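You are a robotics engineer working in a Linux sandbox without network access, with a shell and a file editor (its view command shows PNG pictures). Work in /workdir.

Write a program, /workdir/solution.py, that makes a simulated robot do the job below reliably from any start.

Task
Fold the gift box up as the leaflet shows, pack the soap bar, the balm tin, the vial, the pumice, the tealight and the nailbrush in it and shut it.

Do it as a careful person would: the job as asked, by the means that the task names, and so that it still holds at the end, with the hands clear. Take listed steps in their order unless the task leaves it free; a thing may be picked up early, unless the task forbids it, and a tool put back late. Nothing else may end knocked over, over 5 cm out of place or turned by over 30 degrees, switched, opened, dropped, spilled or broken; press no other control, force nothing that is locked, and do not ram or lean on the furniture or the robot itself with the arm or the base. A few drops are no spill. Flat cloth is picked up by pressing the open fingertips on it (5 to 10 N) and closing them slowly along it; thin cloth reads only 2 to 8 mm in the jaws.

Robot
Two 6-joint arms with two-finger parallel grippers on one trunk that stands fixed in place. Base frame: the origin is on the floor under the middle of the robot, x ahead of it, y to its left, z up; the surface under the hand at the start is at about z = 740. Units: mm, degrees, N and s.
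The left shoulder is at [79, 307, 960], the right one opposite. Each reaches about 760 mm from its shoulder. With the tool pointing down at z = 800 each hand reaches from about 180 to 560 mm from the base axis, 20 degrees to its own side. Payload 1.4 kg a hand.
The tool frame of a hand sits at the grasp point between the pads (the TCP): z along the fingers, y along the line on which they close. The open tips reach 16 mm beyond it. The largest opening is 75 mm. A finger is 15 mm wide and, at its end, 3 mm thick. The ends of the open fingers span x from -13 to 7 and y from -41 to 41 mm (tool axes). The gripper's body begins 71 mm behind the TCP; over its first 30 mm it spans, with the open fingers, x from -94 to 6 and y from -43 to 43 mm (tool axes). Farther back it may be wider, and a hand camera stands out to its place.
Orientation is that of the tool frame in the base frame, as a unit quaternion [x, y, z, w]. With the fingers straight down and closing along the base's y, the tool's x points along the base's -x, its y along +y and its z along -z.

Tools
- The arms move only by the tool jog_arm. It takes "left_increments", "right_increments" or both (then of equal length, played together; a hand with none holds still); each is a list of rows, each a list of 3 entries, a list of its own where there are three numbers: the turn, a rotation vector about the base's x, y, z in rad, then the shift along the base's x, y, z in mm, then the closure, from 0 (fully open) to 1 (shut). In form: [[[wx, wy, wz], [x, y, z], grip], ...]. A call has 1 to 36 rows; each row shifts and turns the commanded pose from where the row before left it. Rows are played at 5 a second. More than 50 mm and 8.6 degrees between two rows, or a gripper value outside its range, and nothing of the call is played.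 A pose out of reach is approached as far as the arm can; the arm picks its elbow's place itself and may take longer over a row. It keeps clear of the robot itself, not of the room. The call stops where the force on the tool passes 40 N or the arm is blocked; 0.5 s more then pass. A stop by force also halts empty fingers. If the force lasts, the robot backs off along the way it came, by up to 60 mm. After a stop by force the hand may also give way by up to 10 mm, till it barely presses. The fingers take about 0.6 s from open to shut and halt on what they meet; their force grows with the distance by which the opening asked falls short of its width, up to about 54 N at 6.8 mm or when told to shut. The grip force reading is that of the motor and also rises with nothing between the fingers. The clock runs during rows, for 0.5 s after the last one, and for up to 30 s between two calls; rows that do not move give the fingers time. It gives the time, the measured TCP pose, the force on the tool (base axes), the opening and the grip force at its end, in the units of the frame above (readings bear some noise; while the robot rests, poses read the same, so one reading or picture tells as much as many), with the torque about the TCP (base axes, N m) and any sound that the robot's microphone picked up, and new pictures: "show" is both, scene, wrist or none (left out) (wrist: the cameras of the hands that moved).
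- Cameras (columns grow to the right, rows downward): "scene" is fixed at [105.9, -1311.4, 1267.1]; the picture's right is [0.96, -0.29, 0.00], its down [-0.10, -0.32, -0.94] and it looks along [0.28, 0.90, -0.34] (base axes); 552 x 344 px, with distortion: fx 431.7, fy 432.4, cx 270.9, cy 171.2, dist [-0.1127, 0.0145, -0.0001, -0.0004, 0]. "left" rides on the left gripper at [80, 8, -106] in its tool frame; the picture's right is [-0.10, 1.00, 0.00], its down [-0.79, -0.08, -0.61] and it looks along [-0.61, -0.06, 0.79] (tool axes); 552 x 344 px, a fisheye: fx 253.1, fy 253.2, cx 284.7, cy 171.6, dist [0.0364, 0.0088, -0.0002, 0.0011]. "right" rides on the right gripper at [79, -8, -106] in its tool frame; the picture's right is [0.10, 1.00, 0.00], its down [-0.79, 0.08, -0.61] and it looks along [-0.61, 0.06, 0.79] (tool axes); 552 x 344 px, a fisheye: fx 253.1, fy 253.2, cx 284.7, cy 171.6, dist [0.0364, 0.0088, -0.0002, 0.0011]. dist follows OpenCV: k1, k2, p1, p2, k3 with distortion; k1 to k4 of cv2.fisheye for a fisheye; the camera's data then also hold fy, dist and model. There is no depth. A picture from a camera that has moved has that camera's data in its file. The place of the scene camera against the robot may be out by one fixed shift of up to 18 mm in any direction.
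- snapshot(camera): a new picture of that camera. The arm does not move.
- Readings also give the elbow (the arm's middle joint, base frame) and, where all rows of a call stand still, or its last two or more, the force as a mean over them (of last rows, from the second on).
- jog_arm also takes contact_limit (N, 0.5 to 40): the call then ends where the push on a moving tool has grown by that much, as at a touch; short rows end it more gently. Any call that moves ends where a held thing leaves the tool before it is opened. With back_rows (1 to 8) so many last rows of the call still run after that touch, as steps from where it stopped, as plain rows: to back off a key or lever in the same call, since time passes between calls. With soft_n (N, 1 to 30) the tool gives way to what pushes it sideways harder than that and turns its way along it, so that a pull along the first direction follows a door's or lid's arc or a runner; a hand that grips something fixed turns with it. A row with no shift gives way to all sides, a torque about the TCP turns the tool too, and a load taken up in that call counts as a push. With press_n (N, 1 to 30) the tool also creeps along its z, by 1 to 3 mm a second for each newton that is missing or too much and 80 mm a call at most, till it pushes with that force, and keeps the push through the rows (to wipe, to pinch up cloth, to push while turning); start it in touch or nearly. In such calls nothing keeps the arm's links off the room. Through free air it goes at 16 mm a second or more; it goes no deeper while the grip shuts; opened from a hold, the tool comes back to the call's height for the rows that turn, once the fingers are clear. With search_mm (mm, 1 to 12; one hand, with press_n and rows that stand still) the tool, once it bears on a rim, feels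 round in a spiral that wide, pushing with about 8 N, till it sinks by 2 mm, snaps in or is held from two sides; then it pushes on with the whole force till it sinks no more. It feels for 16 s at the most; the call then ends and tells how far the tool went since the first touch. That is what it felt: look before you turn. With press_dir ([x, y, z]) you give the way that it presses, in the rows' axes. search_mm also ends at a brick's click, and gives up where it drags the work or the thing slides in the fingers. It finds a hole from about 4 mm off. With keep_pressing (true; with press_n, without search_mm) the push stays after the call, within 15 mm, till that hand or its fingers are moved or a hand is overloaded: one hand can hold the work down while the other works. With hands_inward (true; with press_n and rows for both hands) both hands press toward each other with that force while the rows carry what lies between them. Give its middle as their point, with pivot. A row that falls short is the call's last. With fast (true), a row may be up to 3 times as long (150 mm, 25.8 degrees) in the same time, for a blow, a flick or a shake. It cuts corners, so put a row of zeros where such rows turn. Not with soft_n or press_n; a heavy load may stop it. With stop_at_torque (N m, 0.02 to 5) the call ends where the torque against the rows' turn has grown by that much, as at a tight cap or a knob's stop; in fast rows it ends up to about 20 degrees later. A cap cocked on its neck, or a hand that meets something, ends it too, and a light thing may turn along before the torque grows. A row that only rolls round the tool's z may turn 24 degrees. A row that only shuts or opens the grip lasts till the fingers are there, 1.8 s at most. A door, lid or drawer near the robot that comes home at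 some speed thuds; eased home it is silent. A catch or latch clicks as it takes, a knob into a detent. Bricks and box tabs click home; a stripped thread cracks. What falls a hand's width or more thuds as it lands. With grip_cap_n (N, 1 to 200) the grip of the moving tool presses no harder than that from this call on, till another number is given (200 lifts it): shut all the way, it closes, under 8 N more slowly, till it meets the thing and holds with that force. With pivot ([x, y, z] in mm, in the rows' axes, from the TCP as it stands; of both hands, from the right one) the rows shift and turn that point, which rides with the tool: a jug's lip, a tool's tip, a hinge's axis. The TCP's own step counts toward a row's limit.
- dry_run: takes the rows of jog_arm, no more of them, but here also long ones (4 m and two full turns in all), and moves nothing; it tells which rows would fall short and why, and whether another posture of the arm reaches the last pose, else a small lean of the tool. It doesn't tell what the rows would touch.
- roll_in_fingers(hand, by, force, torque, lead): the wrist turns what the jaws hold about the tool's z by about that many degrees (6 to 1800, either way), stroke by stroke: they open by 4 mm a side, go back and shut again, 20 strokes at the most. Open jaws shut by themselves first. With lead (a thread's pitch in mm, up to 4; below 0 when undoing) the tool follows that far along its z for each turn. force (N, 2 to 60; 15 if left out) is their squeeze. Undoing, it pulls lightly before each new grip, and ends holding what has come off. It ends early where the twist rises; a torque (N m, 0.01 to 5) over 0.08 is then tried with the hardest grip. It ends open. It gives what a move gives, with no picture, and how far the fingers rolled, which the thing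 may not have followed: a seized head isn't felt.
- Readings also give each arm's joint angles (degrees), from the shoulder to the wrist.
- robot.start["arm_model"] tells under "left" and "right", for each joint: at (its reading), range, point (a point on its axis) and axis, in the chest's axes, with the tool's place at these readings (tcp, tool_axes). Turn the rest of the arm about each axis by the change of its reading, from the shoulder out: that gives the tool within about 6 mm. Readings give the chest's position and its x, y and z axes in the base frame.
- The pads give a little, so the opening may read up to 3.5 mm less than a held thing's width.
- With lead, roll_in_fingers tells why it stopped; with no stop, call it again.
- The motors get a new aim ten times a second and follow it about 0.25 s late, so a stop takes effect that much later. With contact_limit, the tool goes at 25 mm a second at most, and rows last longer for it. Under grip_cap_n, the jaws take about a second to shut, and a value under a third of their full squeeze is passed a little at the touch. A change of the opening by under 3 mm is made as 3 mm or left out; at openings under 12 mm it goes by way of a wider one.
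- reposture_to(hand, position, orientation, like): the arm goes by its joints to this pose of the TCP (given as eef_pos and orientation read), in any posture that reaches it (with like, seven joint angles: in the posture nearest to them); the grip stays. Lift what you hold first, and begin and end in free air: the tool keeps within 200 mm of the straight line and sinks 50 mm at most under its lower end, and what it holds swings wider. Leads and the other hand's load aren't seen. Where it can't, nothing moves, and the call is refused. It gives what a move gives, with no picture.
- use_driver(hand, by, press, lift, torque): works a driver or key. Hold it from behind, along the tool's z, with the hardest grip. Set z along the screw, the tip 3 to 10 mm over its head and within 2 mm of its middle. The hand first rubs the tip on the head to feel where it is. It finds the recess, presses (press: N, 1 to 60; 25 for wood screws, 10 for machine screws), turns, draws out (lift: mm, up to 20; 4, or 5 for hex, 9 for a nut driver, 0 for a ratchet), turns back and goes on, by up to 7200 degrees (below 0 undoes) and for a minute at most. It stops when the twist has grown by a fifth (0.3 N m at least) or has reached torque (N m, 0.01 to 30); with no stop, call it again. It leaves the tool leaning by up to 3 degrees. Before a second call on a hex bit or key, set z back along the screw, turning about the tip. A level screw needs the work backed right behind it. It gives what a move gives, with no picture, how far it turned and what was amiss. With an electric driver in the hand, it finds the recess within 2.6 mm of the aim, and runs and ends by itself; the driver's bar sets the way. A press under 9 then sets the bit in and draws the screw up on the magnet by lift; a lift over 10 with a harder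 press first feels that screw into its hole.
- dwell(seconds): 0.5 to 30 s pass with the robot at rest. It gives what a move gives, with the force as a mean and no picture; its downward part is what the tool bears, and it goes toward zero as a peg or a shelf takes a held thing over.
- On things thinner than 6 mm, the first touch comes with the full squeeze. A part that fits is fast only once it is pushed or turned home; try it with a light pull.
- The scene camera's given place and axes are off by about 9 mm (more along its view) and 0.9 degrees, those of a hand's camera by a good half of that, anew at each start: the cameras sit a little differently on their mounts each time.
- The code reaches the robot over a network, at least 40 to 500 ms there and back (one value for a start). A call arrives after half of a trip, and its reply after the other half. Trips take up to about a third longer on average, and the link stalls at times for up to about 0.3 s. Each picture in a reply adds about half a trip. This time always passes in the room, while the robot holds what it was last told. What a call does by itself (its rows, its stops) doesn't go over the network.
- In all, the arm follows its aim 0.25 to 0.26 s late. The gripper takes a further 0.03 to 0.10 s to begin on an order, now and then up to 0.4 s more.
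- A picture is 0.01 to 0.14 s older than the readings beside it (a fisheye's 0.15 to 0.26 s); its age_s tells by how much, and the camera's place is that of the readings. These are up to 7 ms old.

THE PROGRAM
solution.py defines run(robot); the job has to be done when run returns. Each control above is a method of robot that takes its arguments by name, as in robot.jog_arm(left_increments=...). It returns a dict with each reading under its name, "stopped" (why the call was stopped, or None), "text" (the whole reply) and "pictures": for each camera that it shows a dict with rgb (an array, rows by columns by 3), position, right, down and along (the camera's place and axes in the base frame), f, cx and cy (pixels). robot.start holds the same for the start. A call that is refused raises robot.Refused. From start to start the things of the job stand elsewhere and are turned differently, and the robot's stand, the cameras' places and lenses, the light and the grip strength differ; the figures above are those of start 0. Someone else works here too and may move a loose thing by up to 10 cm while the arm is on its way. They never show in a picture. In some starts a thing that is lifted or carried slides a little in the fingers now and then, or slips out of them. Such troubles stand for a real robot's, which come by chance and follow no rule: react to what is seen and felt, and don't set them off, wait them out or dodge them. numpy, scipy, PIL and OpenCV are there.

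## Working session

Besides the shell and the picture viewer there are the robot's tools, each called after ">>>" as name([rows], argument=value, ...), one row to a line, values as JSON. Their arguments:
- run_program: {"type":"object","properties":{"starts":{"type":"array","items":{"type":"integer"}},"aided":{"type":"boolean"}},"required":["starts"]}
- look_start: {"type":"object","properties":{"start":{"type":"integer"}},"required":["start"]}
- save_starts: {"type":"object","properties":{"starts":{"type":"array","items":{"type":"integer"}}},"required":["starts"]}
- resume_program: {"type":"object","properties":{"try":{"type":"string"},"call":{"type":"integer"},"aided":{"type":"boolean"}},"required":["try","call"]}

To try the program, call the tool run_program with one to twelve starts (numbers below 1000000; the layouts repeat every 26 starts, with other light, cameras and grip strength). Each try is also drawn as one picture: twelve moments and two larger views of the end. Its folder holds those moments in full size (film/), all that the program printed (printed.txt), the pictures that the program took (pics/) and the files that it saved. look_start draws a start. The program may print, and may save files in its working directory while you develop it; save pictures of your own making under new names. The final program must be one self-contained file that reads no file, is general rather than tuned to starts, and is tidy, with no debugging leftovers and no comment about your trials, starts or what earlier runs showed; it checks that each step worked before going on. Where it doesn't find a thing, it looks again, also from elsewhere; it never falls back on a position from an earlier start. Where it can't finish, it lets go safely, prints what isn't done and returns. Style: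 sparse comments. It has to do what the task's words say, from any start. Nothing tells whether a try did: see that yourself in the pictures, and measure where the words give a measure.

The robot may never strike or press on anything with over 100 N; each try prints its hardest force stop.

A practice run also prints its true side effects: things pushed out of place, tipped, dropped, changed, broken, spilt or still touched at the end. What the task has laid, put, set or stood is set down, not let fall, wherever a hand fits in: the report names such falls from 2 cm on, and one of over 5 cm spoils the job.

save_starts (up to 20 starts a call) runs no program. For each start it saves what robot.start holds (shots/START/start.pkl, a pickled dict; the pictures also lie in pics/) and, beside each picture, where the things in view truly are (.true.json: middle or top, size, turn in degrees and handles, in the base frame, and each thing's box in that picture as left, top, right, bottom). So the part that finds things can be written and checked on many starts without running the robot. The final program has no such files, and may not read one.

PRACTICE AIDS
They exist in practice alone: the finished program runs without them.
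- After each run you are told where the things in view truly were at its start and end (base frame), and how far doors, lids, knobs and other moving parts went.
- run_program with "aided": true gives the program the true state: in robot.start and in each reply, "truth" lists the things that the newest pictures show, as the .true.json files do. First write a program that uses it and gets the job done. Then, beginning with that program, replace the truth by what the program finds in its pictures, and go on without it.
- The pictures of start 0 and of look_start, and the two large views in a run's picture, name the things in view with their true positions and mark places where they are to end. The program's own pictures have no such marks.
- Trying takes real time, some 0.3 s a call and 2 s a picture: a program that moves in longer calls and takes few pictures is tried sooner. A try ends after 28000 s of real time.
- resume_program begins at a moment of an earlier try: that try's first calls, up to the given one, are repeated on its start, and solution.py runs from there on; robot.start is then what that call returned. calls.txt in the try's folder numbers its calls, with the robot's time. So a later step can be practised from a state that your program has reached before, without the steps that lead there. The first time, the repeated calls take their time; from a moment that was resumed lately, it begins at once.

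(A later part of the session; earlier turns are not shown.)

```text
truly, parts that move: gift box front wall turns from 90 (shut) to 0 (open) degrees: -0 at the start, -0 to 90.7 on the way, 89.5 at the end; gift box wall top turns from 90 (shut) to 0 (open) degrees: -0 at the start, -0 to 98.5 on the way, 82.3 at the end; gift box left front ear turns from 90 (shut) to 0 (open) degrees: -0 at the start, -28.5 to 146.9 on the way, 89.6 at the end; gift box inner wall turns from 90 (shut) to 0 (open) degrees: -0 at the start, -0 to 109.6 on the way, 96.7 at the end; gift box left side turns from 90 (shut) to 0 (open) degrees: 0 at the start, 0 to 147 on the way, 89.7 at the end; gift box right front ear turns from 90 (shut) to 0 (open) degrees: -0 at the start, -53.8 to 146.4 on the way, 89.6 at the end; gift box back wall turns from 90 (shut) to 0 (open) degrees: -0 at the start, -0.4 to 90.6 on the way, 87.4 at the end; gift box right lid wing turns from 90 (shut) to 0 (open) degrees: 0 at the start, 0 to 148.2 on the way, 87.8 at the end
  c437 TROUBLE a move was stopped: stopped in row 13 (right hand): the held thing left the tool; the commanded pose is now the measured one
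0:c55t116 1:c106t262 2:c219t570 3:c234t612 4:c267t687 5:c281t728 6:c311t816 7:c351t939 8:c373t1010 9:c527t1378 10:c563t1486

start 371: the program ran to its end; ended at 1391 s after 635 calls; force stops 0; side effects: none; picture: runs/084_start371/film.png
truly, at the start (base frame, mm): gift box middle [330.0, 44.0, 741.0], turned -113.0 degrees; soap bar middle [400.0, 270.0, 757.0], turned -53.0 degrees; gift box inside top [332.0, 43.0, 743.0], turned -113.0 degrees; balm tin middle [471.0, 317.0, 757.0], turned -67.0 degrees; vial middle [542.0, 364.0, 757.0], turned -60.0 degrees; pumice middle [387.0, -276.0, 757.0], turned 61.0 degrees; tealight middle [466.0, -307.0, 756.0], turned 69.0 degrees; nailbrush middle [545.0, -338.0, 757.0], turned 75.0 degrees; gift box right back ear middle [373.0, -116.0, 741.0], turned to 0.0 degrees (shut 90.0, open 0.0); gift box right side middle [280.0, -77.0, 741.0], turned to 0.0 degrees (shut 90.0, open 0.0); gift box left side middle [381.0, 165.0, 741.0], turned to 0.0 degrees (shut 90.0, open 0.0); gift box left front ear middle [286.0, 204.0, 741.0], turned to -0.0 degrees (shut 90.0, open 0.0); gift box front wall middle [237.0, 83.0, 741.0], turned to -0.0 degrees (shut 90.0, open 0.0); gift box wall top middle [211.0, 93.0, 741.0], turned to -0.0 degrees (shut 90.0, open 0.0); gift box inner wall middle [186.0, 104.0, 741.0], turned to -0.0 degrees (shut 90.0, open 0.0); gift box right lid wing middle [469.0, -145.0, 741.0], turned to 0.0 degrees (shut 90.0, open 0.0)
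truly, at the end (base frame, mm): gift box middle [318.0, 7.0, 741.0], turned -87.0 degrees; gift box inside top [320.0, 7.0, 743.0], turned -87.0 degrees; tealight middle [280.0, -59.0, 751.0], turned 162.0 degrees; soap board middle [471.0, 317.0, 744.0], turned -57.0 degrees; brush board middle [466.0, -307.0, 744.0], turned 69.0 degrees; gift box left lid wing middle [317.0, 110.0, 773.0], turned to 87.8 degrees (shut 90.0, open 0.0); gift box left side middle [312.0, 114.0, 766.0], turned to 89.6 degrees (shut 90.0, open 0.0); gift box right lid wing middle [327.0, -95.0, 773.0], turned to 87.8 degrees (shut 90.0, open 0.0); gift box right side middle [324.0, -99.0, 766.0], turned to 89.6 degrees (shut 90.0, open 0.0); yellow t-shirt middle [492.0, 581.0, 773.0], its own corners (two of the hem, then the upper outer ends) [[507.0, 625.0, 741.0], [512.0, 570.0, 741.0], [511.0, 482.0, 741.0], [441.0, 626.0, 741.0]], the middle of its top edge [490.0, 551.0, 797.0], 19% lying open; muslin middle [505.0, -553.0, 754.0], its own corners [[494.0, -483.0, 741.0], [440.0, -528.0, 741.0], [534.0, -591.0, 767.0], [579.0, -521.0, 741.0]], 22% lying open; gift box right front ear middle [249.0, -74.0, 766.0], turned to 89.6 degrees (shut 90.0, open 0.0); gift box lid middle [325.0, 8.0, 791.0], turned to 91.9 degrees (shut 90.0, open 0.0); gift box wall top middle [245.0, 3.0, 791.0], turned to 79.6 degrees (shut 90.0, open 0.0); gift box back wall middle [396.0, 11.0, 766.0], turned to 87.3 degrees (shut 90.0, open 0.0); gift box lid flap middle [253.0, 4.0, 772.0], turned to 87.6 degrees (shut 90.0, open 0.0)
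truly, parts that move: gift box right back ear turns from 90 (shut) to 0 (open) degrees: 0 at the start, -31.2 to 150.7 on the way, 89.4 at the end; gift box right side turns from 90 (shut) to 0 (open) degrees: 0 at the start, 0 to 147.6 on the way, 89.6 at the end; gift box left side turns from 90 (shut) to 0 (open) degrees: 0 at the start, 0 to 152.2 on the way, 89.6 at the end; gift box left front ear turns from 90 (shut) to 0 (open) degrees: -0 at the start, -48.5 to 147.5 on the way, 89.6 at the end; gift box front wall turns from 90 (shut) to 0 (open) degrees: -0 at the start, -0 to 90.6 on the way, 89.5 at the end; gift box wall top turns from 90 (shut) to 0 (open) degrees: -0 at the start, -0 to 98.4 on the way, 79.6 at the end; gift box inner wall turns from 90 (shut) to 0 (open) degrees: -0 at the start, -0 to 110.2 on the way, 99.4 at the end; gift box right lid wing turns from 90 (shut) to 0 (open) degrees: 0 at the start, 0 to 147.7 on the way, 87.8 at the end
  c616 TROUBLE the flap catches on the front wall
  c622 TROUBLE the left hand has no room for its next move
  c625 TROUBLE the left hand has no room for its next move
  c628 TROUBLE the left hand has no room for its next move
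  c631 TROUBLE the left hand has no room for its next move
FAILED at 10 Trouble('the left hand has no room for its next move')
0:c55t91 1:c104t224 2:c225t497 3:c240t536 4:c309t674 5:c323t707 6:c354t782 7:c394t893 8:c416t952 9:c567t1252

start 372: the program ran to its end; ended at 1418 s after 560 calls; force stops 0; side effects: none; picture: runs/084_start372/film.png
truly, at the start (base frame, mm): gift box middle [401.0, -133.0, 741.0], turned -74.0 degrees; soap bar middle [419.0, 145.0, 757.0], turned 16.0 degrees; gift box inside top [403.0, -132.0, 743.0], turned -74.0 degrees; balm tin middle [402.0, 228.0, 757.0], turned 2.0 degrees; vial middle [385.0, 311.0, 757.0], turned 9.0 degrees; pumice middle [520.0, -343.0, 757.0], turned -23.0 degrees; tealight middle [499.0, -425.0, 756.0], turned -15.0 degrees; nailbrush middle [477.0, -507.0, 757.0], turned -9.0 degrees; gift box left front ear middle [266.0, -36.0, 741.0], turned to -0.0 degrees (shut 90.0, open 0.0); gift box left side middle [364.0, -7.0, 741.0], turned to 0.0 degrees (shut 90.0, open 0.0); gift box left back ear middle [461.0, 21.0, 741.0], turned to 0.0 degrees (shut 90.0, open 0.0); gift box front wall middle [304.0, -161.0, 741.0], turned to -0.0 degrees (shut 90.0, open 0.0); soap board middle [402.0, 228.0, 744.0], turned 12.0 degrees; gift box wall top middle [277.0, -169.0, 741.0], turned to -0.0 degrees (shut 90.0, open 0.0); gift box inner wall middle [251.0, -177.0, 741.0], turned to 0.0 degrees (shut 90.0, open 0.0); muslin middle [504.0, -653.0, 754.0], its own corners [[494.0, -583.0, 741.0], [440.0, -628.0, 741.0], [534.0, -691.0, 767.0], [579.0, -621.0, 741.0]], 22% lying open
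truly, at the end (base frame, mm): gift box middle [339.0, -35.0, 741.0], turned -91.0 degrees; soap bar middle [307.0, -31.0, 752.0], turned -1.0 degrees; gift box inside top [341.0, -35.0, 743.0], turned -91.0 degrees; balm tin middle [374.0, 24.0, 752.0], turned 91.0 degrees; vial middle [311.0, 24.0, 752.0], turned -2.0 degrees; pumice middle [369.0, -39.0, 752.0], turned -1.0 degrees; tealight middle [375.0, -96.0, 751.0], turned 106.0 degrees; nailbrush middle [309.0, -95.0, 752.0], turned -1.0 degrees; soap board middle [402.0, 228.0, 744.0], turned 12.0 degrees; yellow t-shirt middle [492.0, 481.0, 773.0], its own corners (two of the hem, then the upper outer ends) [[507.0, 525.0, 741.0], [512.0, 470.0, 741.0], [511.0, 382.0, 741.0], [441.0, 526.0, 741.0]], the middle of its top edge [490.0, 451.0, 797.0], 19% lying open; brush board middle [499.0, -425.0, 744.0], turned -15.0 degrees; gift box right lid wing middle [342.0, -138.0, 772.0], turned to 87.8 degrees (shut 90.0, open 0.0); gift box right side middle [338.0, -142.0, 766.0], turned to 89.6 degrees (shut 90.0, open 0.0); gift box right back ear middle [412.0, -115.0, 766.0], turned to 89.4 degrees (shut 90.0, open 0.0); gift box right front ear middle [265.0, -112.0, 766.0], turned to 89.6 degrees (shut 90.0, open 0.0); gift box left lid wing middle [345.0, 67.0, 772.0], turned to 87.8 degrees (shut 90.0, open 0.0)
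truly, parts that move: gift box left front ear turns from 90 (shut) to 0 (open) degrees: -0 at the start, -38.5 to 147.2 on the way, 89.6 at the end; gift box left side turns from 90 (shut) to 0 (open) degrees: 0 at the start, 0 to 149.4 on the way, 89 at the end; gift box left back ear turns from 90 (shut) to 0 (open) degrees: 0 at the start, -38.4 to 147.5 on the way, 93.1 at the end; gift box front wall turns from 90 (shut) to 0 (open) degrees: -0 at the start, -0 to 90.6 on the way, 89.4 at the end; gift box wall top turns from 90 (shut) to 0 (open) degrees: -0 at the start, -0 to 98.3 on the way, 85.2 at the end; gift box inner wall turns from 90 (shut) to 0 (open) degrees: 0 at the start, 0 to 109.7 on the way, 93.9 at the end; gift box right front ear turns from 90 (shut) to 0 (open) degrees: -0 at the start, -31.1 to 147.4 on the way, 89.6 at the end; gift box right side turns from 90 (shut) to 0 (open) degrees: 0 at the start, 0 to 147.6 on the way, 89.6 at the end
0:c55t110 1:c102t242 2:c212t526 3:c227t567 4:c262t645 5:c276t685 6:c306t772 7:c346t896 8:c368t966 9:c523t1308 10:c559t1414

start 373: the program ran to its end; ended at 1510 s after 584 calls; force stops 0; side effects: none; picture: runs/084_start373/film.png
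truly, at the start (base frame, mm): gift box middle [317.0, -169.0, 741.0], turned -99.0 degrees; soap bar middle [358.0, 175.0, 757.0], turned -107.0 degrees; gift box inside top [318.0, -169.0, 743.0], turned -99.0 degrees; balm tin middle [437.0, 144.0, 757.0], turned -121.0 degrees; vial middle [515.0, 113.0, 757.0], turned -114.0 degrees; pumice middle [521.0, -443.0, 757.0], turned -82.0 degrees; tealight middle [439.0, -466.0, 756.0], turned -74.0 degrees; nailbrush middle [358.0, -489.0, 757.0], turned -68.0 degrees; gift box right side middle [296.0, -298.0, 741.0], turned to 0.0 degrees (shut 90.0, open 0.0); gift box right back ear middle [396.0, -314.0, 741.0], turned to 0.0 degrees (shut 90.0, open 0.0); gift box left front ear middle [236.0, -24.0, 741.0], turned to -0.0 degrees (shut 90.0, open 0.0); gift box right front ear middle [195.0, -282.0, 741.0], turned to -0.0 degrees (shut 90.0, open 0.0); gift box left side middle [337.0, -39.0, 741.0], turned to 0.0 degrees (shut 90.0, open 0.0); brush board middle [439.0, -466.0, 744.0], turned -74.0 degrees; gift box front wall middle [217.0, -153.0, 741.0], turned to -0.0 degrees (shut 90.0, open 0.0); gift box right lid wing middle [496.0, -319.0, 741.0], turned to 0.0 degrees (shut 90.0, open 0.0)
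truly, at the end (base frame, mm): gift box middle [335.0, -59.0, 741.0], turned -91.0 degrees; soap bar middle [299.0, -54.0, 752.0], turned 178.0 degrees; gift box inside top [336.0, -59.0, 743.0], turned -91.0 degrees; balm tin middle [368.0, 0.0, 752.0], turned 26.0 degrees; vial middle [308.0, 2.0, 752.0], turned 179.0 degrees; pumice middle [360.0, -66.0, 752.0], turned 179.0 degrees; tealight middle [363.0, -122.0, 751.0], turned 47.0 degrees; nailbrush middle [304.0, -118.0, 752.0], turned -1.0 degrees; yellow t-shirt middle [492.0, 431.0, 773.0], its own corners (two of the hem, then the upper outer ends) [[507.0, 475.0, 741.0], [511.0, 420.0, 741.0], [511.0, 332.0, 741.0], [441.0, 476.0, 741.0]], the middle of its top edge [490.0, 401.0, 797.0], 19% lying open; brush board middle [439.0, -466.0, 744.0], turned -74.0 degrees; gift box right side middle [333.0, -165.0, 766.0], turned to 89.6 degrees (shut 90.0, open 0.0); gift box right lid wing middle [336.0, -161.0, 768.0], turned to 87.9 degrees (shut 90.0, open 0.0); gift box right back ear middle [406.0, -139.0, 766.0], turned to 92.4 degrees (shut 90.0, open 0.0); gift box right front ear middle [260.0, -135.0, 766.0], turned to 89.6 degrees (shut 90.0, open 0.0); soap board middle [437.0, 144.0, 744.0], turned -111.0 degrees; gift box lid middle [339.0, -59.0, 787.0], turned to 92.1 degrees (shut 90.0, open 0.0)
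truly, parts that move: gift box right side turns from 90 (shut) to 0 (open) degrees: 0 at the start, 0 to 156.1 on the way, 89.6 at the end; gift box right back ear turns from 90 (shut) to 0 (open) degrees: 0 at the start, -62.4 to 150.8 on the way, 92.4 at the end; gift box left front ear turns from 90 (shut) to 0 (open) degrees: -0 at the start, -34 to 145.9 on the way, 89.6 at the end; gift box right front ear turns from 90 (shut) to 0 (open) degrees: -0 at the start, -62.4 to 147.2 on the way, 89.6 at the end; gift box left side turns from 90 (shut) to 0 (open) degrees: 0 at the start, 0 to 148.3 on the way, 89 at the end; gift box front wall turns from 90 (shut) to 0 (open) degrees: -0 at the start, -0 to 90.1 on the way, 89.4 at the end; gift box right lid wing turns from 90 (shut) to 0 (open) degrees: 0 at the start, 0 to 148.7 on the way, 87.9 at the end; gift box back wall turns from 90 (shut) to 0 (open) degrees: -0 at the start, -0.5 to 90.6 on the way, 90.6 at the end
0:c58t121 1:c109t262 2:c216t553 3:c247t632 4:c284t713 5:c298t756 6:c332t852 7:c372t974 8:c394t1045 9:c547t1398 10:c583t1505

start 376: the program ran to its end; ended at 1384 s after 597 calls; force stops 1, the hardest at 40 N; side effects: none; picture: runs/084_start376/film.png
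truly, at the start (base frame, mm): gift box middle [364.0, -45.0, 741.0], turned -79.0 degrees; soap bar middle [463.0, 321.0, 757.0], turned 134.0 degrees; gift box inside top [366.0, -44.0, 743.0], turned -79.0 degrees; balm tin middle [399.0, 266.0, 757.0], turned 120.0 degrees; vial middle [334.0, 211.0, 757.0], turned 127.0 degrees; pumice middle [417.0, -379.0, 757.0], turned 95.0 degrees; tealight middle [500.0, -360.0, 756.0], turned 103.0 degrees; nailbrush middle [583.0, -342.0, 757.0], turned 109.0 degrees; gift box left side middle [339.0, 84.0, 741.0], turned to 0.0 degrees (shut 90.0, open 0.0); gift box left front ear middle [238.0, 64.0, 741.0], turned to -0.0 degrees (shut 90.0, open 0.0); gift box left back ear middle [437.0, 103.0, 741.0], turned to 0.0 degrees (shut 90.0, open 0.0); muslin middle [505.0, -603.0, 754.0], its own corners [[494.0, -533.0, 741.0], [440.0, -578.0, 741.0], [534.0, -641.0, 767.0], [579.0, -571.0, 741.0]], 22% lying open; soap board middle [399.0, 266.0, 744.0], turned 130.0 degrees; gift box front wall middle [265.0, -64.0, 741.0], turned to -0.0 degrees (shut 90.0, open 0.0); gift box wall top middle [237.0, -70.0, 741.0], turned to -0.0 degrees (shut 90.0, open 0.0); gift box back wall middle [463.0, -25.0, 741.0], turned to -0.0 degrees (shut 90.0, open 0.0)
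truly, at the end (base frame, mm): gift box middle [330.0, -7.0, 741.0], turned -86.0 degrees; soap bar middle [300.0, -9.0, 752.0], turned -178.0 degrees; gift box inside top [332.0, -7.0, 743.0], turned -86.0 degrees; balm tin middle [363.0, 53.0, 752.0], turned -122.0 degrees; vial middle [297.0, 53.0, 752.0], turned -177.0 degrees; pumice middle [358.0, -11.0, 752.0], turned 3.0 degrees; tealight middle [292.0, -72.0, 751.0], turned -164.0 degrees; nailbrush middle [352.0, -69.0, 752.0], turned -177.0 degrees; soap board middle [399.0, 266.0, 744.0], turned 130.0 degrees; brush board middle [500.0, -360.0, 744.0], turned 103.0 degrees; yellow t-shirt middle [492.0, 531.0, 773.0], its own corners (two of the hem, then the upper outer ends) [[507.0, 575.0, 741.0], [512.0, 520.0, 741.0], [511.0, 432.0, 741.0], [441.0, 576.0, 741.0]], the middle of its top edge [490.0, 501.0, 797.0], 19% lying open; gift box right side middle [337.0, -113.0, 766.0], turned to 89.7 degrees (shut 90.0, open 0.0); gift box right lid wing middle [339.0, -109.0, 768.0], turned to 87.9 degrees (shut 90.0, open 0.0); gift box left side middle [323.0, 100.0, 766.0], turned to 89.7 degrees (shut 90.0, open 0.0); gift box left lid wing middle [326.0, 96.0, 768.0], turned to 87.9 degrees (shut 90.0, open 0.0); gift box left back ear middle [396.0, 77.0, 766.0], turned to 93.2 degrees (shut 90.0, open 0.0)
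truly, parts that move: gift box left side turns from 90 (shut) to 0 (open) degrees: 0 at the start, 0 to 148.3 on the way, 89.7 at the end; gift box left front ear turns from 90 (shut) to 0 (open) degrees: -0 at the start, -34.1 to 145.8 on the way, 89.6 at the end; gift box left back ear turns from 90 (shut) to 0 (open) degrees: 0 at the start, -34.1 to 154.4 on the way, 93.2 at the end; gift box front wall turns from 90 (shut) to 0 (open) degrees: -0 at the start, -0 to 90.6 on the way, 89.5 at the end; gift box wall top turns from 90 (shut) to 0 (open) degrees: -0 at the start, -0 to 98.3 on the way, 78.2 at the end; gift box back wall turns from 90 (shut) to 0 (open) degrees: -0 at the start, -0.6 to 90.5 on the way, 90 at the end; gift box inner wall turns from 90 (shut) to 0 (open) degrees: -0 at the start, -0 to 109.7 on the way, 100.8 at the end; gift box left lid wing turns from 90 (shut) to 0 (open) degrees: 0 at the start, 0 to 149.2 on the way, 87.9 at the end
  c533 TROUBLE a move was stopped: stopped in row 5 (left hand): the force on the tool passed its limit at 40 N (the readings are from after the stop); the c
0:c55t96 1:c107t222 2:c220t493 3:c235t530 4:c271t601 5:c285t638 6:c313t716 7:c354t829 8:c376t894 9:c515t1182 10:c596t1380

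start 377: the program ran to its end; ended at 1271 s after 570 calls; force stops 0; side effects: none; picture: runs/084_start377/film.png
truly, at the start (base frame, mm): gift box middle [460.0, 27.0, 741.0], turned -61.0 degrees; soap bar middle [678.0, 344.0, 757.0], turned 100.0 degrees; gift box inside top [461.0, 27.0, 743.0], turned -61.0 degrees; balm tin middle [593.0, 335.0, 757.0], turned 86.0 degrees; vial middle [509.0, 326.0, 757.0], turned 93.0 degrees; pumice middle [652.0, -252.0, 757.0], turned -62.0 degrees; tealight middle [583.0, -301.0, 756.0], turned -54.0 degrees; nailbrush middle [513.0, -350.0, 757.0], turned -48.0 degrees; yellow t-shirt middle [592.0, 581.0, 773.0], its own corners (two of the hem, then the upper outer ends) [[607.0, 625.0, 741.0], [612.0, 570.0, 741.0], [611.0, 482.0, 741.0], [541.0, 626.0, 741.0]], the middle of its top edge [590.0, 551.0, 797.0], 19% lying open; gift box left side middle [397.0, 141.0, 741.0], turned to 0.0 degrees (shut 90.0, open 0.0); gift box left back ear middle [485.0, 190.0, 741.0], turned to 0.0 degrees (shut 90.0, open 0.0); soap board middle [593.0, 335.0, 744.0], turned 96.0 degrees; muslin middle [605.0, -553.0, 754.0], its own corners [[594.0, -483.0, 741.0], [540.0, -528.0, 741.0], [634.0, -591.0, 767.0], [679.0, -521.0, 741.0]], 22% lying open; brush board middle [583.0, -301.0, 744.0], turned -54.0 degrees; gift box left front ear middle [307.0, 92.0, 741.0], turned to -0.0 degrees (shut 90.0, open 0.0)
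truly, at the end (base frame, mm): gift box inside top [365.0, 7.0, 743.0], turned -90.0 degrees; gift box left side middle [364.0, 114.0, 766.0], turned to 89.7 degrees (shut 90.0, open 0.0); gift box left lid wing middle [367.0, 110.0, 768.0], turned to 87.9 degrees (shut 90.0, open 0.0); gift box right side middle [363.0, -99.0, 766.0], turned to 89.7 degrees (shut 90.0, open 0.0); gift box right lid wing middle [366.0, -95.0, 768.0], turned to 87.9 degrees (shut 90.0, open 0.0); soap board middle [593.0, 335.0, 744.0], turned 96.0 degrees; brush board middle [583.0, -301.0, 744.0], turned -54.0 degrees; gift box right front ear middle [290.0, -69.0, 766.0], turned to 89.6 degrees (shut 90.0, open 0.0); gift box wall top middle [290.0, 8.0, 791.0], turned to 78.7 degrees (shut 90.0, open 0.0); gift box lid middle [369.0, 7.0, 787.0], turned to 92.9 degrees (shut 90.0, open 0.0); yellow t-shirt middle [592.0, 581.0, 773.0], its own corners (two of the hem, then the upper outer ends) [[607.0, 625.0, 741.0], [612.0, 570.0, 741.0], [611.0, 482.0, 741.0], [541.0, 626.0, 741.0]], the middle of its top edge [590.0, 551.0, 797.0], 19% lying open; muslin middle [605.0, -553.0, 754.0], its own corners [[594.0, -483.0, 741.0], [540.0, -528.0, 741.0], [634.0, -591.0, 767.0], [679.0, -521.0, 741.0]], 22% lying open; gift box inner wall middle [294.0, 8.0, 768.0], turned to 100.3 degrees (shut 90.0, open 0.0); gift box front wall middle [287.0, 8.0, 766.0], turned to 89.5 degrees (shut 90.0, open 0.0); gift box lid flap middle [298.0, 8.0, 764.0], turned to 87.3 degrees (shut 90.0, open 0.0); gift box back wall middle [440.0, 7.0, 766.0], turned to 89.8 degrees (shut 90.0, open 0.0)
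truly, parts that move: gift box left side turns from 90 (shut) to 0 (open) degrees: 0 at the start, 0 to 147 on the way, 89.7 at the end; gift box left back ear turns from 90 (shut) to 0 (open) degrees: 0 at the start, -28.4 to 153.1 on the way, 92.6 at the end; gift box left front ear turns from 90 (shut) to 0 (open) degrees: -0 at the start, -28.5 to 147 on the way, 89.6 at the end; gift box front wall turns from 90 (shut) to 0 (open) degrees: -0 at the start, -0 to 90.7 on the way, 89.5 at the end; gift box wall top turns from 90 (shut) to 0 (open) degrees: -0 at the start, -0 to 98.4 on the way, 78.7 at the end; gift box inner wall turns from 90 (shut) to 0 (open) degrees: -0 at the start, -0 to 110.5 on the way, 100.3 at the end; gift box back wall turns from 90 (shut) to 0 (open) degrees: -0 at the start, -0.3 to 90.5 on the way, 89.8 at the end; gift box left lid wing turns from 90 (shut) to 0 (open) degrees: 0 at the start, -0.4 to 148.2 on the way, 87.9 at the end
0:c55t97 1:c106t218 2:c214t476 3:c229t513 4:c261t576 5:c274t609 6:c308t686 7:c348t794 8:c369t853 9:c534t1174 10:c569t1267

start 380: the program ran to its end; ended at 1352 s after 567 calls; force stops 0; side effects: none; picture: runs/084_start380/film.png
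truly, at the start (base frame, mm): gift box middle [340.0, -57.0, 741.0], turned -94.0 degrees; soap bar middle [382.0, 328.0, 757.0], turned -130.0 degrees; gift box inside top [341.0, -57.0, 743.0], turned -94.0 degrees; balm tin middle [443.0, 269.0, 757.0], turned -144.0 degrees; vial middle [503.0, 210.0, 757.0], turned -137.0 degrees; pumice middle [396.0, -337.0, 757.0], turned 94.0 degrees; tealight middle [479.0, -319.0, 756.0], turned 102.0 degrees; nailbrush middle [562.0, -301.0, 757.0], turned 108.0 degrees; gift box right side middle [331.0, -188.0, 741.0], turned to 0.0 degrees (shut 90.0, open 0.0); gift box right front ear middle [228.0, -181.0, 741.0], turned to -0.0 degrees (shut 90.0, open 0.0); gift box front wall middle [239.0, -50.0, 741.0], turned to -0.0 degrees (shut 90.0, open 0.0); gift box wall top middle [211.0, -48.0, 741.0], turned to -0.0 degrees (shut 90.0, open 0.0); gift box right back ear middle [431.0, -195.0, 741.0], turned to 0.0 degrees (shut 90.0, open 0.0); gift box inner wall middle [184.0, -46.0, 741.0], turned to -0.0 degrees (shut 90.0, open 0.0); gift box left front ear middle [247.0, 81.0, 741.0], turned to -0.0 degrees (shut 90.0, open 0.0); gift box back wall middle [441.0, -64.0, 741.0], turned to -0.0 degrees (shut 90.0, open 0.0)
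truly, at the end (base frame, mm): gift box middle [331.0, 3.0, 741.0], turned -91.0 degrees; gift box inside top [332.0, 3.0, 743.0], turned -91.0 degrees; soap board middle [443.0, 269.0, 744.0], turned -134.0 degrees; brush board middle [479.0, -319.0, 744.0], turned 102.0 degrees; yellow t-shirt middle [492.0, 531.0, 773.0], its own corners (two of the hem, then the upper outer ends) [[507.0, 575.0, 741.0], [512.0, 520.0, 741.0], [511.0, 432.0, 741.0], [441.0, 576.0, 741.0]], the middle of its top edge [490.0, 501.0, 797.0], 19% lying open; gift box left lid wing middle [337.0, 106.0, 772.0], turned to 87.8 degrees (shut 90.0, open 0.0); gift box left side middle [333.0, 110.0, 766.0], turned to 89.6 degrees (shut 90.0, open 0.0); gift box right lid wing middle [332.0, -99.0, 772.0], turned to 87.8 degrees (shut 90.0, open 0.0); gift box right side middle [328.0, -103.0, 766.0], turned to 89.6 degrees (shut 90.0, open 0.0); gift box right front ear middle [255.0, -72.0, 766.0], turned to 89.6 degrees (shut 90.0, open 0.0); muslin middle [505.0, -603.0, 754.0], its own corners [[494.0, -533.0, 741.0], [440.0, -578.0, 741.0], [534.0, -641.0, 767.0], [579.0, -571.0, 741.0]], 22% lying open; gift box lid middle [338.0, 3.0, 791.0], turned to 92.2 degrees (shut 90.0, open 0.0); gift box wall top middle [257.0, 5.0, 791.0], turned to 80.9 degrees (shut 90.0, open 0.0); gift box lid flap middle [265.0, 5.0, 771.0], turned to 87.4 degrees (shut 90.0, open 0.0); gift box inner wall middle [261.0, 5.0, 768.0], turned to 98.1 degrees (shut 90.0, open 0.0)
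truly, parts that move: gift box right side turns from 90 (shut) to 0 (open) degrees: 0 at the start, 0 to 148.8 on the way, 89.6 at the end; gift box right front ear turns from 90 (shut) to 0 (open) degrees: -0 at the start, -36.2 to 147 on the way, 89.6 at the end; gift box front wall turns from 90 (shut) to 0 (open) degrees: -0 at the start, -0 to 90.6 on the way, 89.5 at the end; gift box wall top turns from 90 (shut) to 0 (open) degrees: -0 at the start, -0 to 98.4 on the way, 80.9 at the end; gift box right back ear turns from 90 (shut) to 0 (open) degrees: 0 at the start, -36.2 to 149.4 on the way, 93 at the end; gift box inner wall turns from 90 (shut) to 0 (open) degrees: -0 at the start, -0 to 110.1 on the way, 98.1 at the end; gift box left front ear turns from 90 (shut) to 0 (open) degrees: -0 at the start, -30.2 to 147.2 on the way, 89.6 at the end; gift box back wall turns from 90 (shut) to 0 (open) degrees: -0 at the start, -0.4 to 90.6 on the way, 87.4 at the end
  c429 TROUBLE the right hand does not feel the nailbrush between its fingers
0:c61t112 1:c111t242 2:c225t526 3:c241t565 4:c276t636 5:c289t670 6:c319t748 7:c359t862 8:c380t923 9:c531t1253 10:c566t1348

start 385: the program ran to its end; ended at 1393 s after 599 calls; force stops 0; side effects: none; picture: runs/084_start385/film.png
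truly, at the start (base frame, mm): gift box middle [390.0, -25.0, 741.0], turned -75.0 degrees; soap bar middle [634.0, 343.0, 757.0], turned 116.0 degrees; gift box inside top [391.0, -24.0, 743.0], turned -75.0 degrees; balm tin middle [555.0, 311.0, 757.0], turned 102.0 degrees; vial middle [477.0, 279.0, 757.0], turned 109.0 degrees; pumice middle [626.0, -280.0, 757.0], turned -86.0 degrees; tealight middle [543.0, -298.0, 756.0], turned -78.0 degrees; nailbrush middle [460.0, -315.0, 757.0], turned -72.0 degrees; gift box right front ear middle [323.0, -177.0, 741.0], turned to -0.0 degrees (shut 90.0, open 0.0); gift box front wall middle [291.0, -50.0, 741.0], turned to -0.0 degrees (shut 90.0, open 0.0); gift box wall top middle [265.0, -57.0, 741.0], turned to -0.0 degrees (shut 90.0, open 0.0); gift box inner wall middle [238.0, -64.0, 741.0], turned to -0.0 degrees (shut 90.0, open 0.0); gift box right side middle [423.0, -152.0, 741.0], turned to 0.0 degrees (shut 90.0, open 0.0); gift box left front ear middle [257.0, 76.0, 741.0], turned to -0.0 degrees (shut 90.0, open 0.0); gift box right back ear middle [520.0, -126.0, 741.0], turned to 0.0 degrees (shut 90.0, open 0.0); gift box back wall middle [488.0, 1.0, 741.0], turned to -0.0 degrees (shut 90.0, open 0.0)
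truly, at the end (base frame, mm): gift box middle [331.0, -7.0, 741.0], turned -89.0 degrees; soap bar middle [295.0, 1.0, 752.0], turned 0.0 degrees; gift box inside top [333.0, -7.0, 743.0], turned -89.0 degrees; balm tin middle [361.0, 56.0, 752.0], turned 164.0 degrees; vial middle [300.0, 52.0, 752.0], turned 179.0 degrees; pumice middle [362.0, -11.0, 752.0], turned -179.0 degrees; tealight middle [363.0, -70.0, 751.0], turned 14.0 degrees; nailbrush middle [302.0, -68.0, 752.0], turned -180.0 degrees; gift box right lid wing middle [336.0, -109.0, 772.0], turned to 87.8 degrees (shut 90.0, open 0.0); brush board middle [543.0, -297.0, 744.0], turned -78.0 degrees; gift box right side middle [332.0, -113.0, 766.0], turned to 89.6 degrees (shut 90.0, open 0.0); soap board middle [555.0, 311.0, 744.0], turned 112.0 degrees; gift box left lid wing middle [334.0, 96.0, 772.0], turned to 87.8 degrees (shut 90.0, open 0.0); gift box left side middle [330.0, 100.0, 766.0], turned to 89.6 degrees (shut 90.0, open 0.0); gift box right back ear middle [406.0, -85.0, 766.0], turned to 89.4 degrees (shut 90.0, open 0.0); gift box right front ear middle [259.0, -85.0, 766.0], turned to 89.6 degrees (shut 90.0, open 0.0)
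truly, parts that move: gift box right front ear turns from 90 (shut) to 0 (open) degrees: -0 at the start, -33.5 to 146.5 on the way, 89.6 at the end; gift box front wall turns from 90 (shut) to 0 (open) degrees: -0 at the start, -0 to 90.4 on the way, 89.5 at the end; gift box wall top turns from 90 (shut) to 0 (open) degrees: -0 at the start, -0 to 98.3 on the way, 82.6 at the end; gift box inner wall turns from 90 (shut) to 0 (open) degrees: -0 at the start, -0 to 110.6 on the way, 96.5 at the end; gift box right side turns from 90 (shut) to 0 (open) degrees: 0 at the start, 0 to 148.2 on the way, 89.6 at the end; gift box left front ear turns from 90 (shut) to 0 (open) degrees: -0 at the start, -64.6 to 146.4 on the way, 89.6 at the end; gift box right back ear turns from 90 (shut) to 0 (open) degrees: 0 at the start, -33.4 to 154.2 on the way, 89.4 at the end; gift box back wall turns from 90 (shut) to 0 (open) degrees: -0 at the start, -0.4 to 90.6 on the way, 87.4 at the end
  c514 TROUBLE a move was stopped: stopped in row 8 (left hand): the held thing left the tool; the commanded pose is now the measured one
0:c55t102 1:c104t228 2:c210t486 3:c225t524 4:c257t590 5:c271t627 6:c300t706 7:c340t819 8:c361t879 9:c562t1289 10:c598t1388

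start 387: the program ran to its end; ended at 1295 s after 538 calls; force stops 0; side effects: none; picture: runs/084_start387/film.png
truly, at the start (base frame, mm): gift box middle [365.0, 58.0, 741.0], turned -104.0 degrees; soap bar middle [469.0, 296.0, 757.0], turned 41.0 degrees; gift box inside top [367.0, 58.0, 743.0], turned -104.0 degrees; balm tin middle [418.0, 364.0, 757.0], turned 27.0 degrees; vial middle [368.0, 432.0, 757.0], turned 34.0 degrees; pumice middle [476.0, -190.0, 757.0], turned -11.0 degrees; tealight middle [472.0, -275.0, 756.0], turned -3.0 degrees; nailbrush middle [467.0, -360.0, 757.0], turned 3.0 degrees; gift box left side middle [397.0, 185.0, 741.0], turned to 0.0 degrees (shut 90.0, open 0.0); gift box left front ear middle [298.0, 210.0, 741.0], turned to -0.0 degrees (shut 90.0, open 0.0); muslin middle [505.0, -503.0, 754.0], its own corners [[494.0, -433.0, 741.0], [440.0, -478.0, 741.0], [534.0, -541.0, 767.0], [579.0, -471.0, 741.0]], 22% lying open; gift box front wall middle [267.0, 83.0, 741.0], turned to -0.0 degrees (shut 90.0, open 0.0); gift box left back ear middle [495.0, 160.0, 741.0], turned to 0.0 degrees (shut 90.0, open 0.0); gift box wall top middle [240.0, 90.0, 741.0], turned to -0.0 degrees (shut 90.0, open 0.0); gift box inner wall middle [213.0, 97.0, 741.0], turned to -0.0 degrees (shut 90.0, open 0.0); soap board middle [418.0, 364.0, 744.0], turned 37.0 degrees
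truly, at the end (base frame, mm): gift box middle [350.0, -7.0, 741.0], turned -88.0 degrees; soap bar middle [318.0, -4.0, 752.0], turned 2.0 degrees; gift box inside top [352.0, -7.0, 743.0], turned -88.0 degrees; balm tin middle [381.0, 54.0, 752.0], turned 119.0 degrees; vial middle [324.0, 49.0, 752.0], turned 2.0 degrees; pumice middle [382.0, -12.0, 752.0], turned 2.0 degrees; tealight middle [381.0, -71.0, 751.0], turned 90.0 degrees; nailbrush middle [326.0, -69.0, 752.0], turned 2.0 degrees; soap board middle [418.0, 364.0, 744.0], turned 37.0 degrees; brush board middle [472.0, -275.0, 744.0], turned -3.0 degrees; muslin middle [505.0, -503.0, 754.0], its own corners [[494.0, -433.0, 741.0], [440.0, -478.0, 741.0], [534.0, -541.0, 767.0], [579.0, -471.0, 741.0]], 22% lying open; gift box right lid wing middle [358.0, -109.0, 773.0], turned to 87.8 degrees (shut 90.0, open 0.0); gift box right side middle [354.0, -114.0, 766.0], turned to 89.6 degrees (shut 90.0, open 0.0); gift box left lid wing middle [351.0, 96.0, 773.0], turned to 87.8 degrees (shut 90.0, open 0.0); gift box left side middle [347.0, 100.0, 766.0], turned to 89.6 degrees (shut 90.0, open 0.0); gift box right front ear middle [280.0, -87.0, 766.0], turned to 89.6 degrees (shut 90.0, open 0.0)
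truly, parts that move: gift box left side turns from 90 (shut) to 0 (open) degrees: 0 at the start, 0 to 150.5 on the way, 89.6 at the end; gift box left front ear turns from 90 (shut) to 0 (open) degrees: -0 at the start, -42.4 to 147.6 on the way, 89.6 at the end; gift box front wall turns from 90 (shut) to 0 (open) degrees: -0 at the start, -0 to 90.6 on the way, 89.4 at the end; gift box left back ear turns from 90 (shut) to 0 (open) degrees: 0 at the start, -42.3 to 151.5 on the way, 93.4 at the end; gift box wall top turns from 90 (shut) to 0 (open) degrees: -0 at the start, -0 to 98.3 on the way, 84.2 at the end; gift box inner wall turns from 90 (shut) to 0 (open) degrees: -0 at the start, -0 to 110.4 on the way, 94.9 at the end; gift box right front ear turns from 90 (shut) to 0 (open) degrees: -0 at the start, -31.4 to 147 on the way, 89.6 at the end; gift box right side turns from 90 (shut) to 0 (open) degrees: 0 at the start, 0 to 147.6 on the way, 89.6 at the end
0:c55t102 1:c102t228 2:c205t484 3:c220t523 4:c252t590 5:c266t628 6:c298t714 7:c338t831 8:c360t898 9:c501t1190 10:c537t1291

start 389: the program ran to its end; ended at 1226 s after 545 calls; force stops 0; side effects: none; picture: runs/084_start389/film.png
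truly, at the start (base frame, mm): gift box middle [362.0, -16.0, 741.0], turned -73.0 degrees; soap bar middle [453.0, 324.0, 757.0], turned -111.0 degrees; gift box inside top [364.0, -16.0, 743.0], turned -73.0 degrees; balm tin middle [531.0, 288.0, 757.0], turned -125.0 degrees; vial middle [607.0, 253.0, 757.0], turned -118.0 degrees; pumice middle [590.0, -299.0, 757.0], turned -101.0 degrees; tealight middle [505.0, -295.0, 756.0], turned -93.0 degrees; nailbrush middle [420.0, -291.0, 757.0], turned -87.0 degrees; gift box right front ear middle [303.0, -172.0, 741.0], turned to -0.0 degrees (shut 90.0, open 0.0); brush board middle [505.0, -295.0, 744.0], turned -93.0 degrees; yellow t-shirt middle [542.0, 581.0, 773.0], its own corners (two of the hem, then the upper outer ends) [[557.0, 625.0, 741.0], [561.0, 570.0, 741.0], [561.0, 482.0, 741.0], [490.0, 626.0, 741.0]], the middle of its top edge [540.0, 551.0, 797.0], 19% lying open; muslin middle [555.0, -553.0, 754.0], its own corners [[544.0, -483.0, 741.0], [490.0, -528.0, 741.0], [584.0, -591.0, 767.0], [629.0, -521.0, 741.0]], 22% lying open; soap board middle [531.0, 288.0, 744.0], turned -115.0 degrees; gift box right side middle [401.0, -142.0, 741.0], turned to 0.0 degrees (shut 90.0, open 0.0); gift box left side middle [323.0, 109.0, 741.0], turned to 0.0 degrees (shut 90.0, open 0.0); gift box left back ear middle [419.0, 139.0, 741.0], turned to 0.0 degrees (shut 90.0, open 0.0)
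truly, at the end (base frame, mm): gift box middle [334.0, -1.0, 741.0], turned -93.0 degrees; gift box inside top [336.0, -1.0, 743.0], turned -93.0 degrees; brush board middle [505.0, -295.0, 744.0], turned -93.0 degrees; soap board middle [531.0, 288.0, 744.0], turned -115.0 degrees; gift box right lid wing middle [333.0, -104.0, 772.0], turned to 87.8 degrees (shut 90.0, open 0.0); gift box right side middle [329.0, -108.0, 766.0], turned to 89.7 degrees (shut 90.0, open 0.0); gift box left lid wing middle [343.0, 101.0, 772.0], turned to 87.8 degrees (shut 90.0, open 0.0); gift box left side middle [339.0, 105.0, 766.0], turned to 89.7 degrees (shut 90.0, open 0.0); gift box right front ear middle [257.0, -75.0, 766.0], turned to 89.6 degrees (shut 90.0, open 0.0); yellow t-shirt middle [542.0, 581.0, 773.0], its own corners (two of the hem, then the upper outer ends) [[557.0, 625.0, 741.0], [561.0, 570.0, 741.0], [561.0, 482.0, 741.0], [490.0, 626.0, 741.0]], the middle of its top edge [540.0, 551.0, 797.0], 19% lying open; muslin middle [555.0, -553.0, 754.0], its own corners [[544.0, -483.0, 741.0], [490.0, -528.0, 741.0], [584.0, -591.0, 767.0], [629.0, -521.0, 741.0]], 22% lying open; gift box lid middle [341.0, -1.0, 790.0], turned to 92.5 degrees (shut 90.0, open 0.0); gift box wall top middle [260.0, 2.0, 791.0], turned to 82.5 degrees (shut 90.0, open 0.0); gift box back wall middle [412.0, -5.0, 766.0], turned to 87.5 degrees (shut 90.0, open 0.0)
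truly, parts that move: gift box right front ear turns from 90 (shut) to 0 (open) degrees: -0 at the start, -29.5 to 147.8 on the way, 89.6 at the end; gift box right side turns from 90 (shut) to 0 (open) degrees: 0 at the start, 0 to 147.2 on the way, 89.7 at the end; gift box left side turns from 90 (shut) to 0 (open) degrees: 0 at the start, 0 to 148.5 on the way, 89.7 at the end; gift box left back ear turns from 90 (shut) to 0 (open) degrees: 0 at the start, -34.7 to 155.1 on the way, 90.1 at the end; gift box left front ear turns from 90 (shut) to 0 (open) degrees: -0 at the start, -34.7 to 146.4 on the way, 89.6 at the end; gift box front wall turns from 90 (shut) to 0 (open) degrees: -0 at the start, -0.1 to 90.6 on the way, 89.5 at the end; gift box wall top turns from 90 (shut) to 0 (open) degrees: -0 at the start, -0 to 98.3 on the way, 82.5 at the end; gift box inner wall turns from 90 (shut) to 0 (open) degrees: -0 at the start, -0 to 109.4 on the way, 96.6 at the end
0:c55t95 1:c103t214 2:c212t462 3:c227t500 4:c261t567 5:c274t601 6:c306t679 7:c346t786 8:c367t846 9:c508t1130 10:c544t1222
```

```bash
cd /workdir && awk '/===== 10/,0' runs/084_start371/log.txt | cut -c1-200 | head -70; echo; awk '/===== 10/,0' runs/084_start376/log.txt | cut -c1-200 | head -70
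```

```text
===== 10 shut the lid
 plan left [30, 15, 42] None 20
 plan right [0, -45, 60, 33] None 10
hold front t1265 c571 r tip[-73,-47,33] lag[-0,-2,-2] P[-0.5,0.5,-1.4] w8.6 box[354.0,2.0,-1.0] 
on t1270 c574 l tip[211,31,135] lag[0,1,-6] P[-1.6,0.1,0.4] w71.6 
drawn t1277 c575 l tip[39,34,172] lag[-6,4,-19] P[-2.2,0.8,-0.2] w71.6 lid=30
over t1292 c579 l tip[-31,30,95] lag[-1,-0,-3] P[-0.4,0.4,-1.4] w71.6 box[346.0,3.0,1.0] lid=66
 plan right [40, 20, 20] None 17
behind t1299 c581 r tip[74,-42,3] lag[-8,-2,-4] P[-0.0,-0.5,0.8] w0.0 bearR=90 back=90
planted t1300 c582 r tip[75,-45,-4] lag[-8,-5,-4] P[-0.4,0.6,-8.7] w0.0 
pinched t1308 c587 l tip[-41,38,87] lag[-10,8,-10] P[2.3,-0.4,-1.1] w26.6 box[349.0,6.0,-2.0] flap=101 back=86 lid=78
low t1311 c589 l tip[-45,38,70] lag[-8,8,-5] P[4.6,-0.7,-4.2] w26.3 box[350.0,6.0,-2.0] flap=107 lid=86
171 2.5 -4 t1316 c591 l tip[-41,29,66] lag[-2,-1,-4] P[-0.9,0.4,-0.5] w60.5 box[330.0,6.0,2.0] flap=92 lid=84
176 3 -4 t1317 c592 l tip[-41,29,57] lag[-2,-1,-4] P[-0.3,0.6,-2.0] w60.5 flap=90 lid=89
180 5 3 t1318 c593 l tip[-42,29,56] lag[-2,-1,3] P[1.1,0.4,-7.3] w60.1 
pinched t1328 c598 l tip[-35,34,89] lag[-5,4,-9] P[0.8,0.2,-0.8] w22.3 
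low t1331 c600 l tip[-41,33,70] lag[-3,3,-5] P[0.9,0.3,-2.3] w22.0 lid=92 back=87 flap=87
171 2.5 -8 t1335 c602 l tip[-45,33,62] lag[-7,3,-8] P[-0.7,0.2,1.3] w59.8 box[323.0,7.0,2.0] 
176 3 -5 t1337 c603 l tip[-45,31,56] lag[-6,1,-5] P[0.3,0.2,-1.5] w59.8 
pinched t1345 c608 l tip[-34,33,89] lag[-4,3,-9] P[-0.1,0.4,-0.1] w18.0 
low t1349 c610 l tip[-43,31,67] lag[-5,1,-8] P[1.6,0.1,-1.3] w18.0 
171 2.5 -8 t1352 c612 l tip[-46,33,63] lag[-8,3,-8] P[-0.4,0.3,0.9] w59.8 box[321.0,7.0,3.0] back=89
176 3 -4 t1354 c613 l tip[-47,33,56] lag[-7,3,-4] P[0.3,0.2,-1.3] w59.8 back=87
TROUBLE the flap catches on the front wall t1362 c616 
 saw 622 left 306,6,2 d-11.9,-0.7,-1.0 n308 0.75 back=84±0.4(87) lid=94±0.5(92) flap=81±4.0(88)
 plan left [0, 5] None -1
TROUBLE the left hand has no room for its next move t1371 c622 box[318.0,7.0,3.0] bearL=89
 saw 625 left 304,6,2 d-14.4,-0.6,-1.0 n225 0.82 back=85±0.5(87) lid=92±0.5(92) flap=81±4.0(88)
 plan left [0, 5] None -1
TROUBLE the left hand has no room for its next move t1376 c625 
 saw 628 left 304,6,2 d-14.0,-0.9,-0.9 n244 0.80 back=85±0.5(87) lid=93±0.5(92) flap=81±4.0(88)
 plan left [0, 5] None -1
TROUBLE the left hand has no room for its next move t1379 c628 
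 saw 631 left 304,6,2 d-13.7,-0.9,-1.0 n317 0.86 back=85±0.4(87) lid=92±0.5(92) flap=81±4.0(88)
 plan left [0, 5] None -1
TROUBLE the left hand has no room for its next move t1383 c631 
 saw 634 left 304,6,2 d-13.6,-0.7,-1.0 n322 0.88 back=85±0.4(87) lid=92±0.5(92) flap=81±4.0(88)
Traceback (most recent call last):
  File "solution.py", line 2497, in run
    STEPS[names[k]](c); dump(c, f'{k:02d}')
    ~~~~~~~~~~~~~~~^^^
  File "solution.py", line 2337, in shut
    self.repeat(act, lambda failed: turned() > 170 and not failed, partial(self.look_at_lid, back=35, lid=35, flap=15), 5)
    ~~~~~~~~~~~^^^^^^^^^^^^^^^^^^^^^^^^^^^^^^^^^^^^^^^^^^^^^^^^^^^^^^^^^^^^^^^^^^^^^^^^^^^^^^^^^^^^^^^^^^^^^^^^^^^^^^^^^^^
  File "solution.py", line 2242, in repeat
    raise trouble or Trouble("it did not come out as it should")
  File "solution.py", line 2227, in attempt
    act()
    ~~~^^
  File "solution.py", line 2335, in act
    self.where_room(340, self.with_either(Job.shut_lid), self.look_at_lid, 4)
    ~~~~~~~~~~~~~~~^^^^^^^^^^^^^^^^^^^^^^^^^^^^^^^^^^^^^^^^^^^^^^^^^^^^^^^^^^
  File "solution.py", line 2262, in where_room
    step, moved = self.make_room(x, steps, enough, slack)
                  ~~~~~~~~~~~~~~^^^^^^^^^^^^^^^^^^^^^^^^^
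  File "solution.py", line 1676, in make_room
    self.slide_box(self.box_way(box))
    ~~~~~~~~~~~~~~^^^^^^^^^^^^^^^^^^^
  File "solution.py", line 1647, in slide_box
    self.hold_sides(arms, by_cost(((-20, 0), 0, 0.5), ((-40, -25, -10, 5), -10, 1)), lambda: moves[1::2])
    ~~~~~~~~~~~~~~~^^^^^^^^^^^^^^^^^^^^^^^^^^^^^^^^^^^^^^^^^^^^^^^^^^^^^^^^^^^^^^^^^^^^^^^^^^^^^^^^^^^^^^
  File "solution.py", line 1622, in hold_sides
    self.need(arms[0], best[0])
    ~~~~~~~~~^^^^^^^^^^^^^^^^^^
  File "solution.py", line 885, in need
    raise Trouble(f"the {arm.name} hand has no room for its next move")
<run_path>.Trouble: the left hand has no room for its next move


===== 10 shut the lid
 plan right [30, 15, 42] None 20
 plan left [0, -45, 60, 33] None 7
hold front t1202 c520 l tip[-70,44,37] lag[1,-1,2] P[-0.2,0.6,0.2] w8.7 box[329.0,-4.0,1.0] 
on t1206 c523 r tip[218,-32,130] lag[-1,-2,-3] P[-1.1,-0.1,0.2] w72.0 
drawn t1213 c524 r tip[38,-36,170] lag[-8,-6,-20] P[-0.7,-0.1,-0.3] w72.0 lid=26
over t1228 c528 r tip[-31,-34,96] lag[-1,-4,-2] P[-0.1,0.2,-2.6] w72.0 box[324.0,-6.0,-1.0] top=80 lid=66
 plan left [10, 15, 15] None 14
behind t1235 c530 l tip[81,10,7] lag[-5,-0,-0] P[-0.3,0.4,0.3] w0.0 back=90
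   >> 531 stopped in row 5 (left hand): the force on the tool passed its limit at 40 N (the readings are from after the stop); the commanded pose is now the measured one
TROUBLE a move was stopped: stopped in row 5 (left hand): the force on the tool passed its limit at 40 N (the readings are from after the stop); the commanded pose is now the measured one t1238 c533 b
 saw 543 right 323,-7,0 d6.4,0.5,-0.7 n292 0.90 back=46±0.9(50) lid=40±1.0(37) flap=75±1.4(76)
 saw 546 right 320,-8,1 d3.0,-0.7,-0.5 n275 0.82 back=46±0.9 lid=38±1.1(37) flap=75±1.0(76)
 plan left [-20, -10] None 8
hold sideL t1277 c551 l tip[-22,106,19] lag[-2,-1,1] P[0.4,0.3,-0.1] w2.1 box[317.0,-10.0,1.0] 
hold sideR t1277 c551 r tip[-19,-107,16] lag[1,-0,-2] P[-0.2,0.1,1.3] w2.1 
 saw 561 right 339,-3,-0 d2.3,-0.4,-0.3 n289 0.85 back=46±0.8 lid=38±1.0(36)
 plan right [30, 15, 42] None 24
 plan left [0, -45, 60, 33] None 5
hold front t1305 c565 l tip[-69,44,36] lag[3,-1,1] P[-0.4,0.4,0.1] w8.7 box[333.0,-3.0,1.0] inner=102 lid=36
on t1309 c568 r tip[128,-32,179] lag[-0,-2,-2] P[-0.5,-0.1,0.1] w72.0 box[334.0,-3.0,1.0] top=78
drawn t1313 c569 r tip[60,-31,179] lag[-3,-1,-7] P[-0.9,-0.2,-0.2] w72.0 lid=46
over t1328 c573 r tip[-32,-35,95] lag[-2,-5,-3] P[-0.4,0.2,-1.5] w72.0 box[334.0,-4.0,0.0] lid=68
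 plan left [10, 15, 15] None 14
behind t1335 c575 l tip[82,12,6] lag[-4,2,-1] P[-0.6,0.0,0.0] w0.0 box[331.0,-4.0,1.0] 
planted t1337 c576 l tip[82,15,-2] lag[-4,5,-2] P[-0.8,-0.9,-9.5] w0.0 box[330.0,-4.0,2.0] 
pinched t1344 c581 r tip[-38,-34,91] lag[-8,-4,-7] P[2.0,0.2,-1.0] w27.0 box[332.0,-7.0,4.0] back=89 flap=94 lid=72
low t1348 c583 r tip[-43,-33,69] lag[-5,-3,-6] P[1.7,0.2,-1.6] w26.8 flap=102 lid=82
171 2.5 -3 t1352 c585 r tip[-39,-31,68] lag[-1,-1,-3] P[-0.5,0.4,-1.5] w60.2 box[330.0,-7.0,4.0] flap=93 lid=84
176 3 -3 t1354 c586 r tip[-41,-32,58] lag[-1,-2,-3] P[-0.6,0.1,-1.2] w60.2 back=87 flap=90 lid=89
180 5 -7 t1356 c587 r tip[-42,-32,45] lag[-3,-2,-7] P[-0.7,0.0,-1.4] w60.2 back=90 flap=88 bearL=93 lid=92
180 14 -8 t1357 c588 r tip[-44,-33,44] lag[-4,-3,-8] P[-0.6,-0.0,-10.5] w60.4 
off t1377 c593 r tip[-69,-30,112] lag[-2,0,-0] P[-0.4,0.4,0.6] w60.2 wingR=88
 saw 596 right 334,-8,4 d3.5,-1.2,-0.4 n289 0.89 back=85±0.4(90) lid=92±0.4(93) flap=66±0.7
CHECKPOINT 10 call 596
cpu 9 angles front=93 top=90 inner=90 back=85 lid=92 flap=66 sideL=89 fearL=90 bearL=90 wingL=87 sideR=89 fearR=90 bearR=90 wingR=87
```

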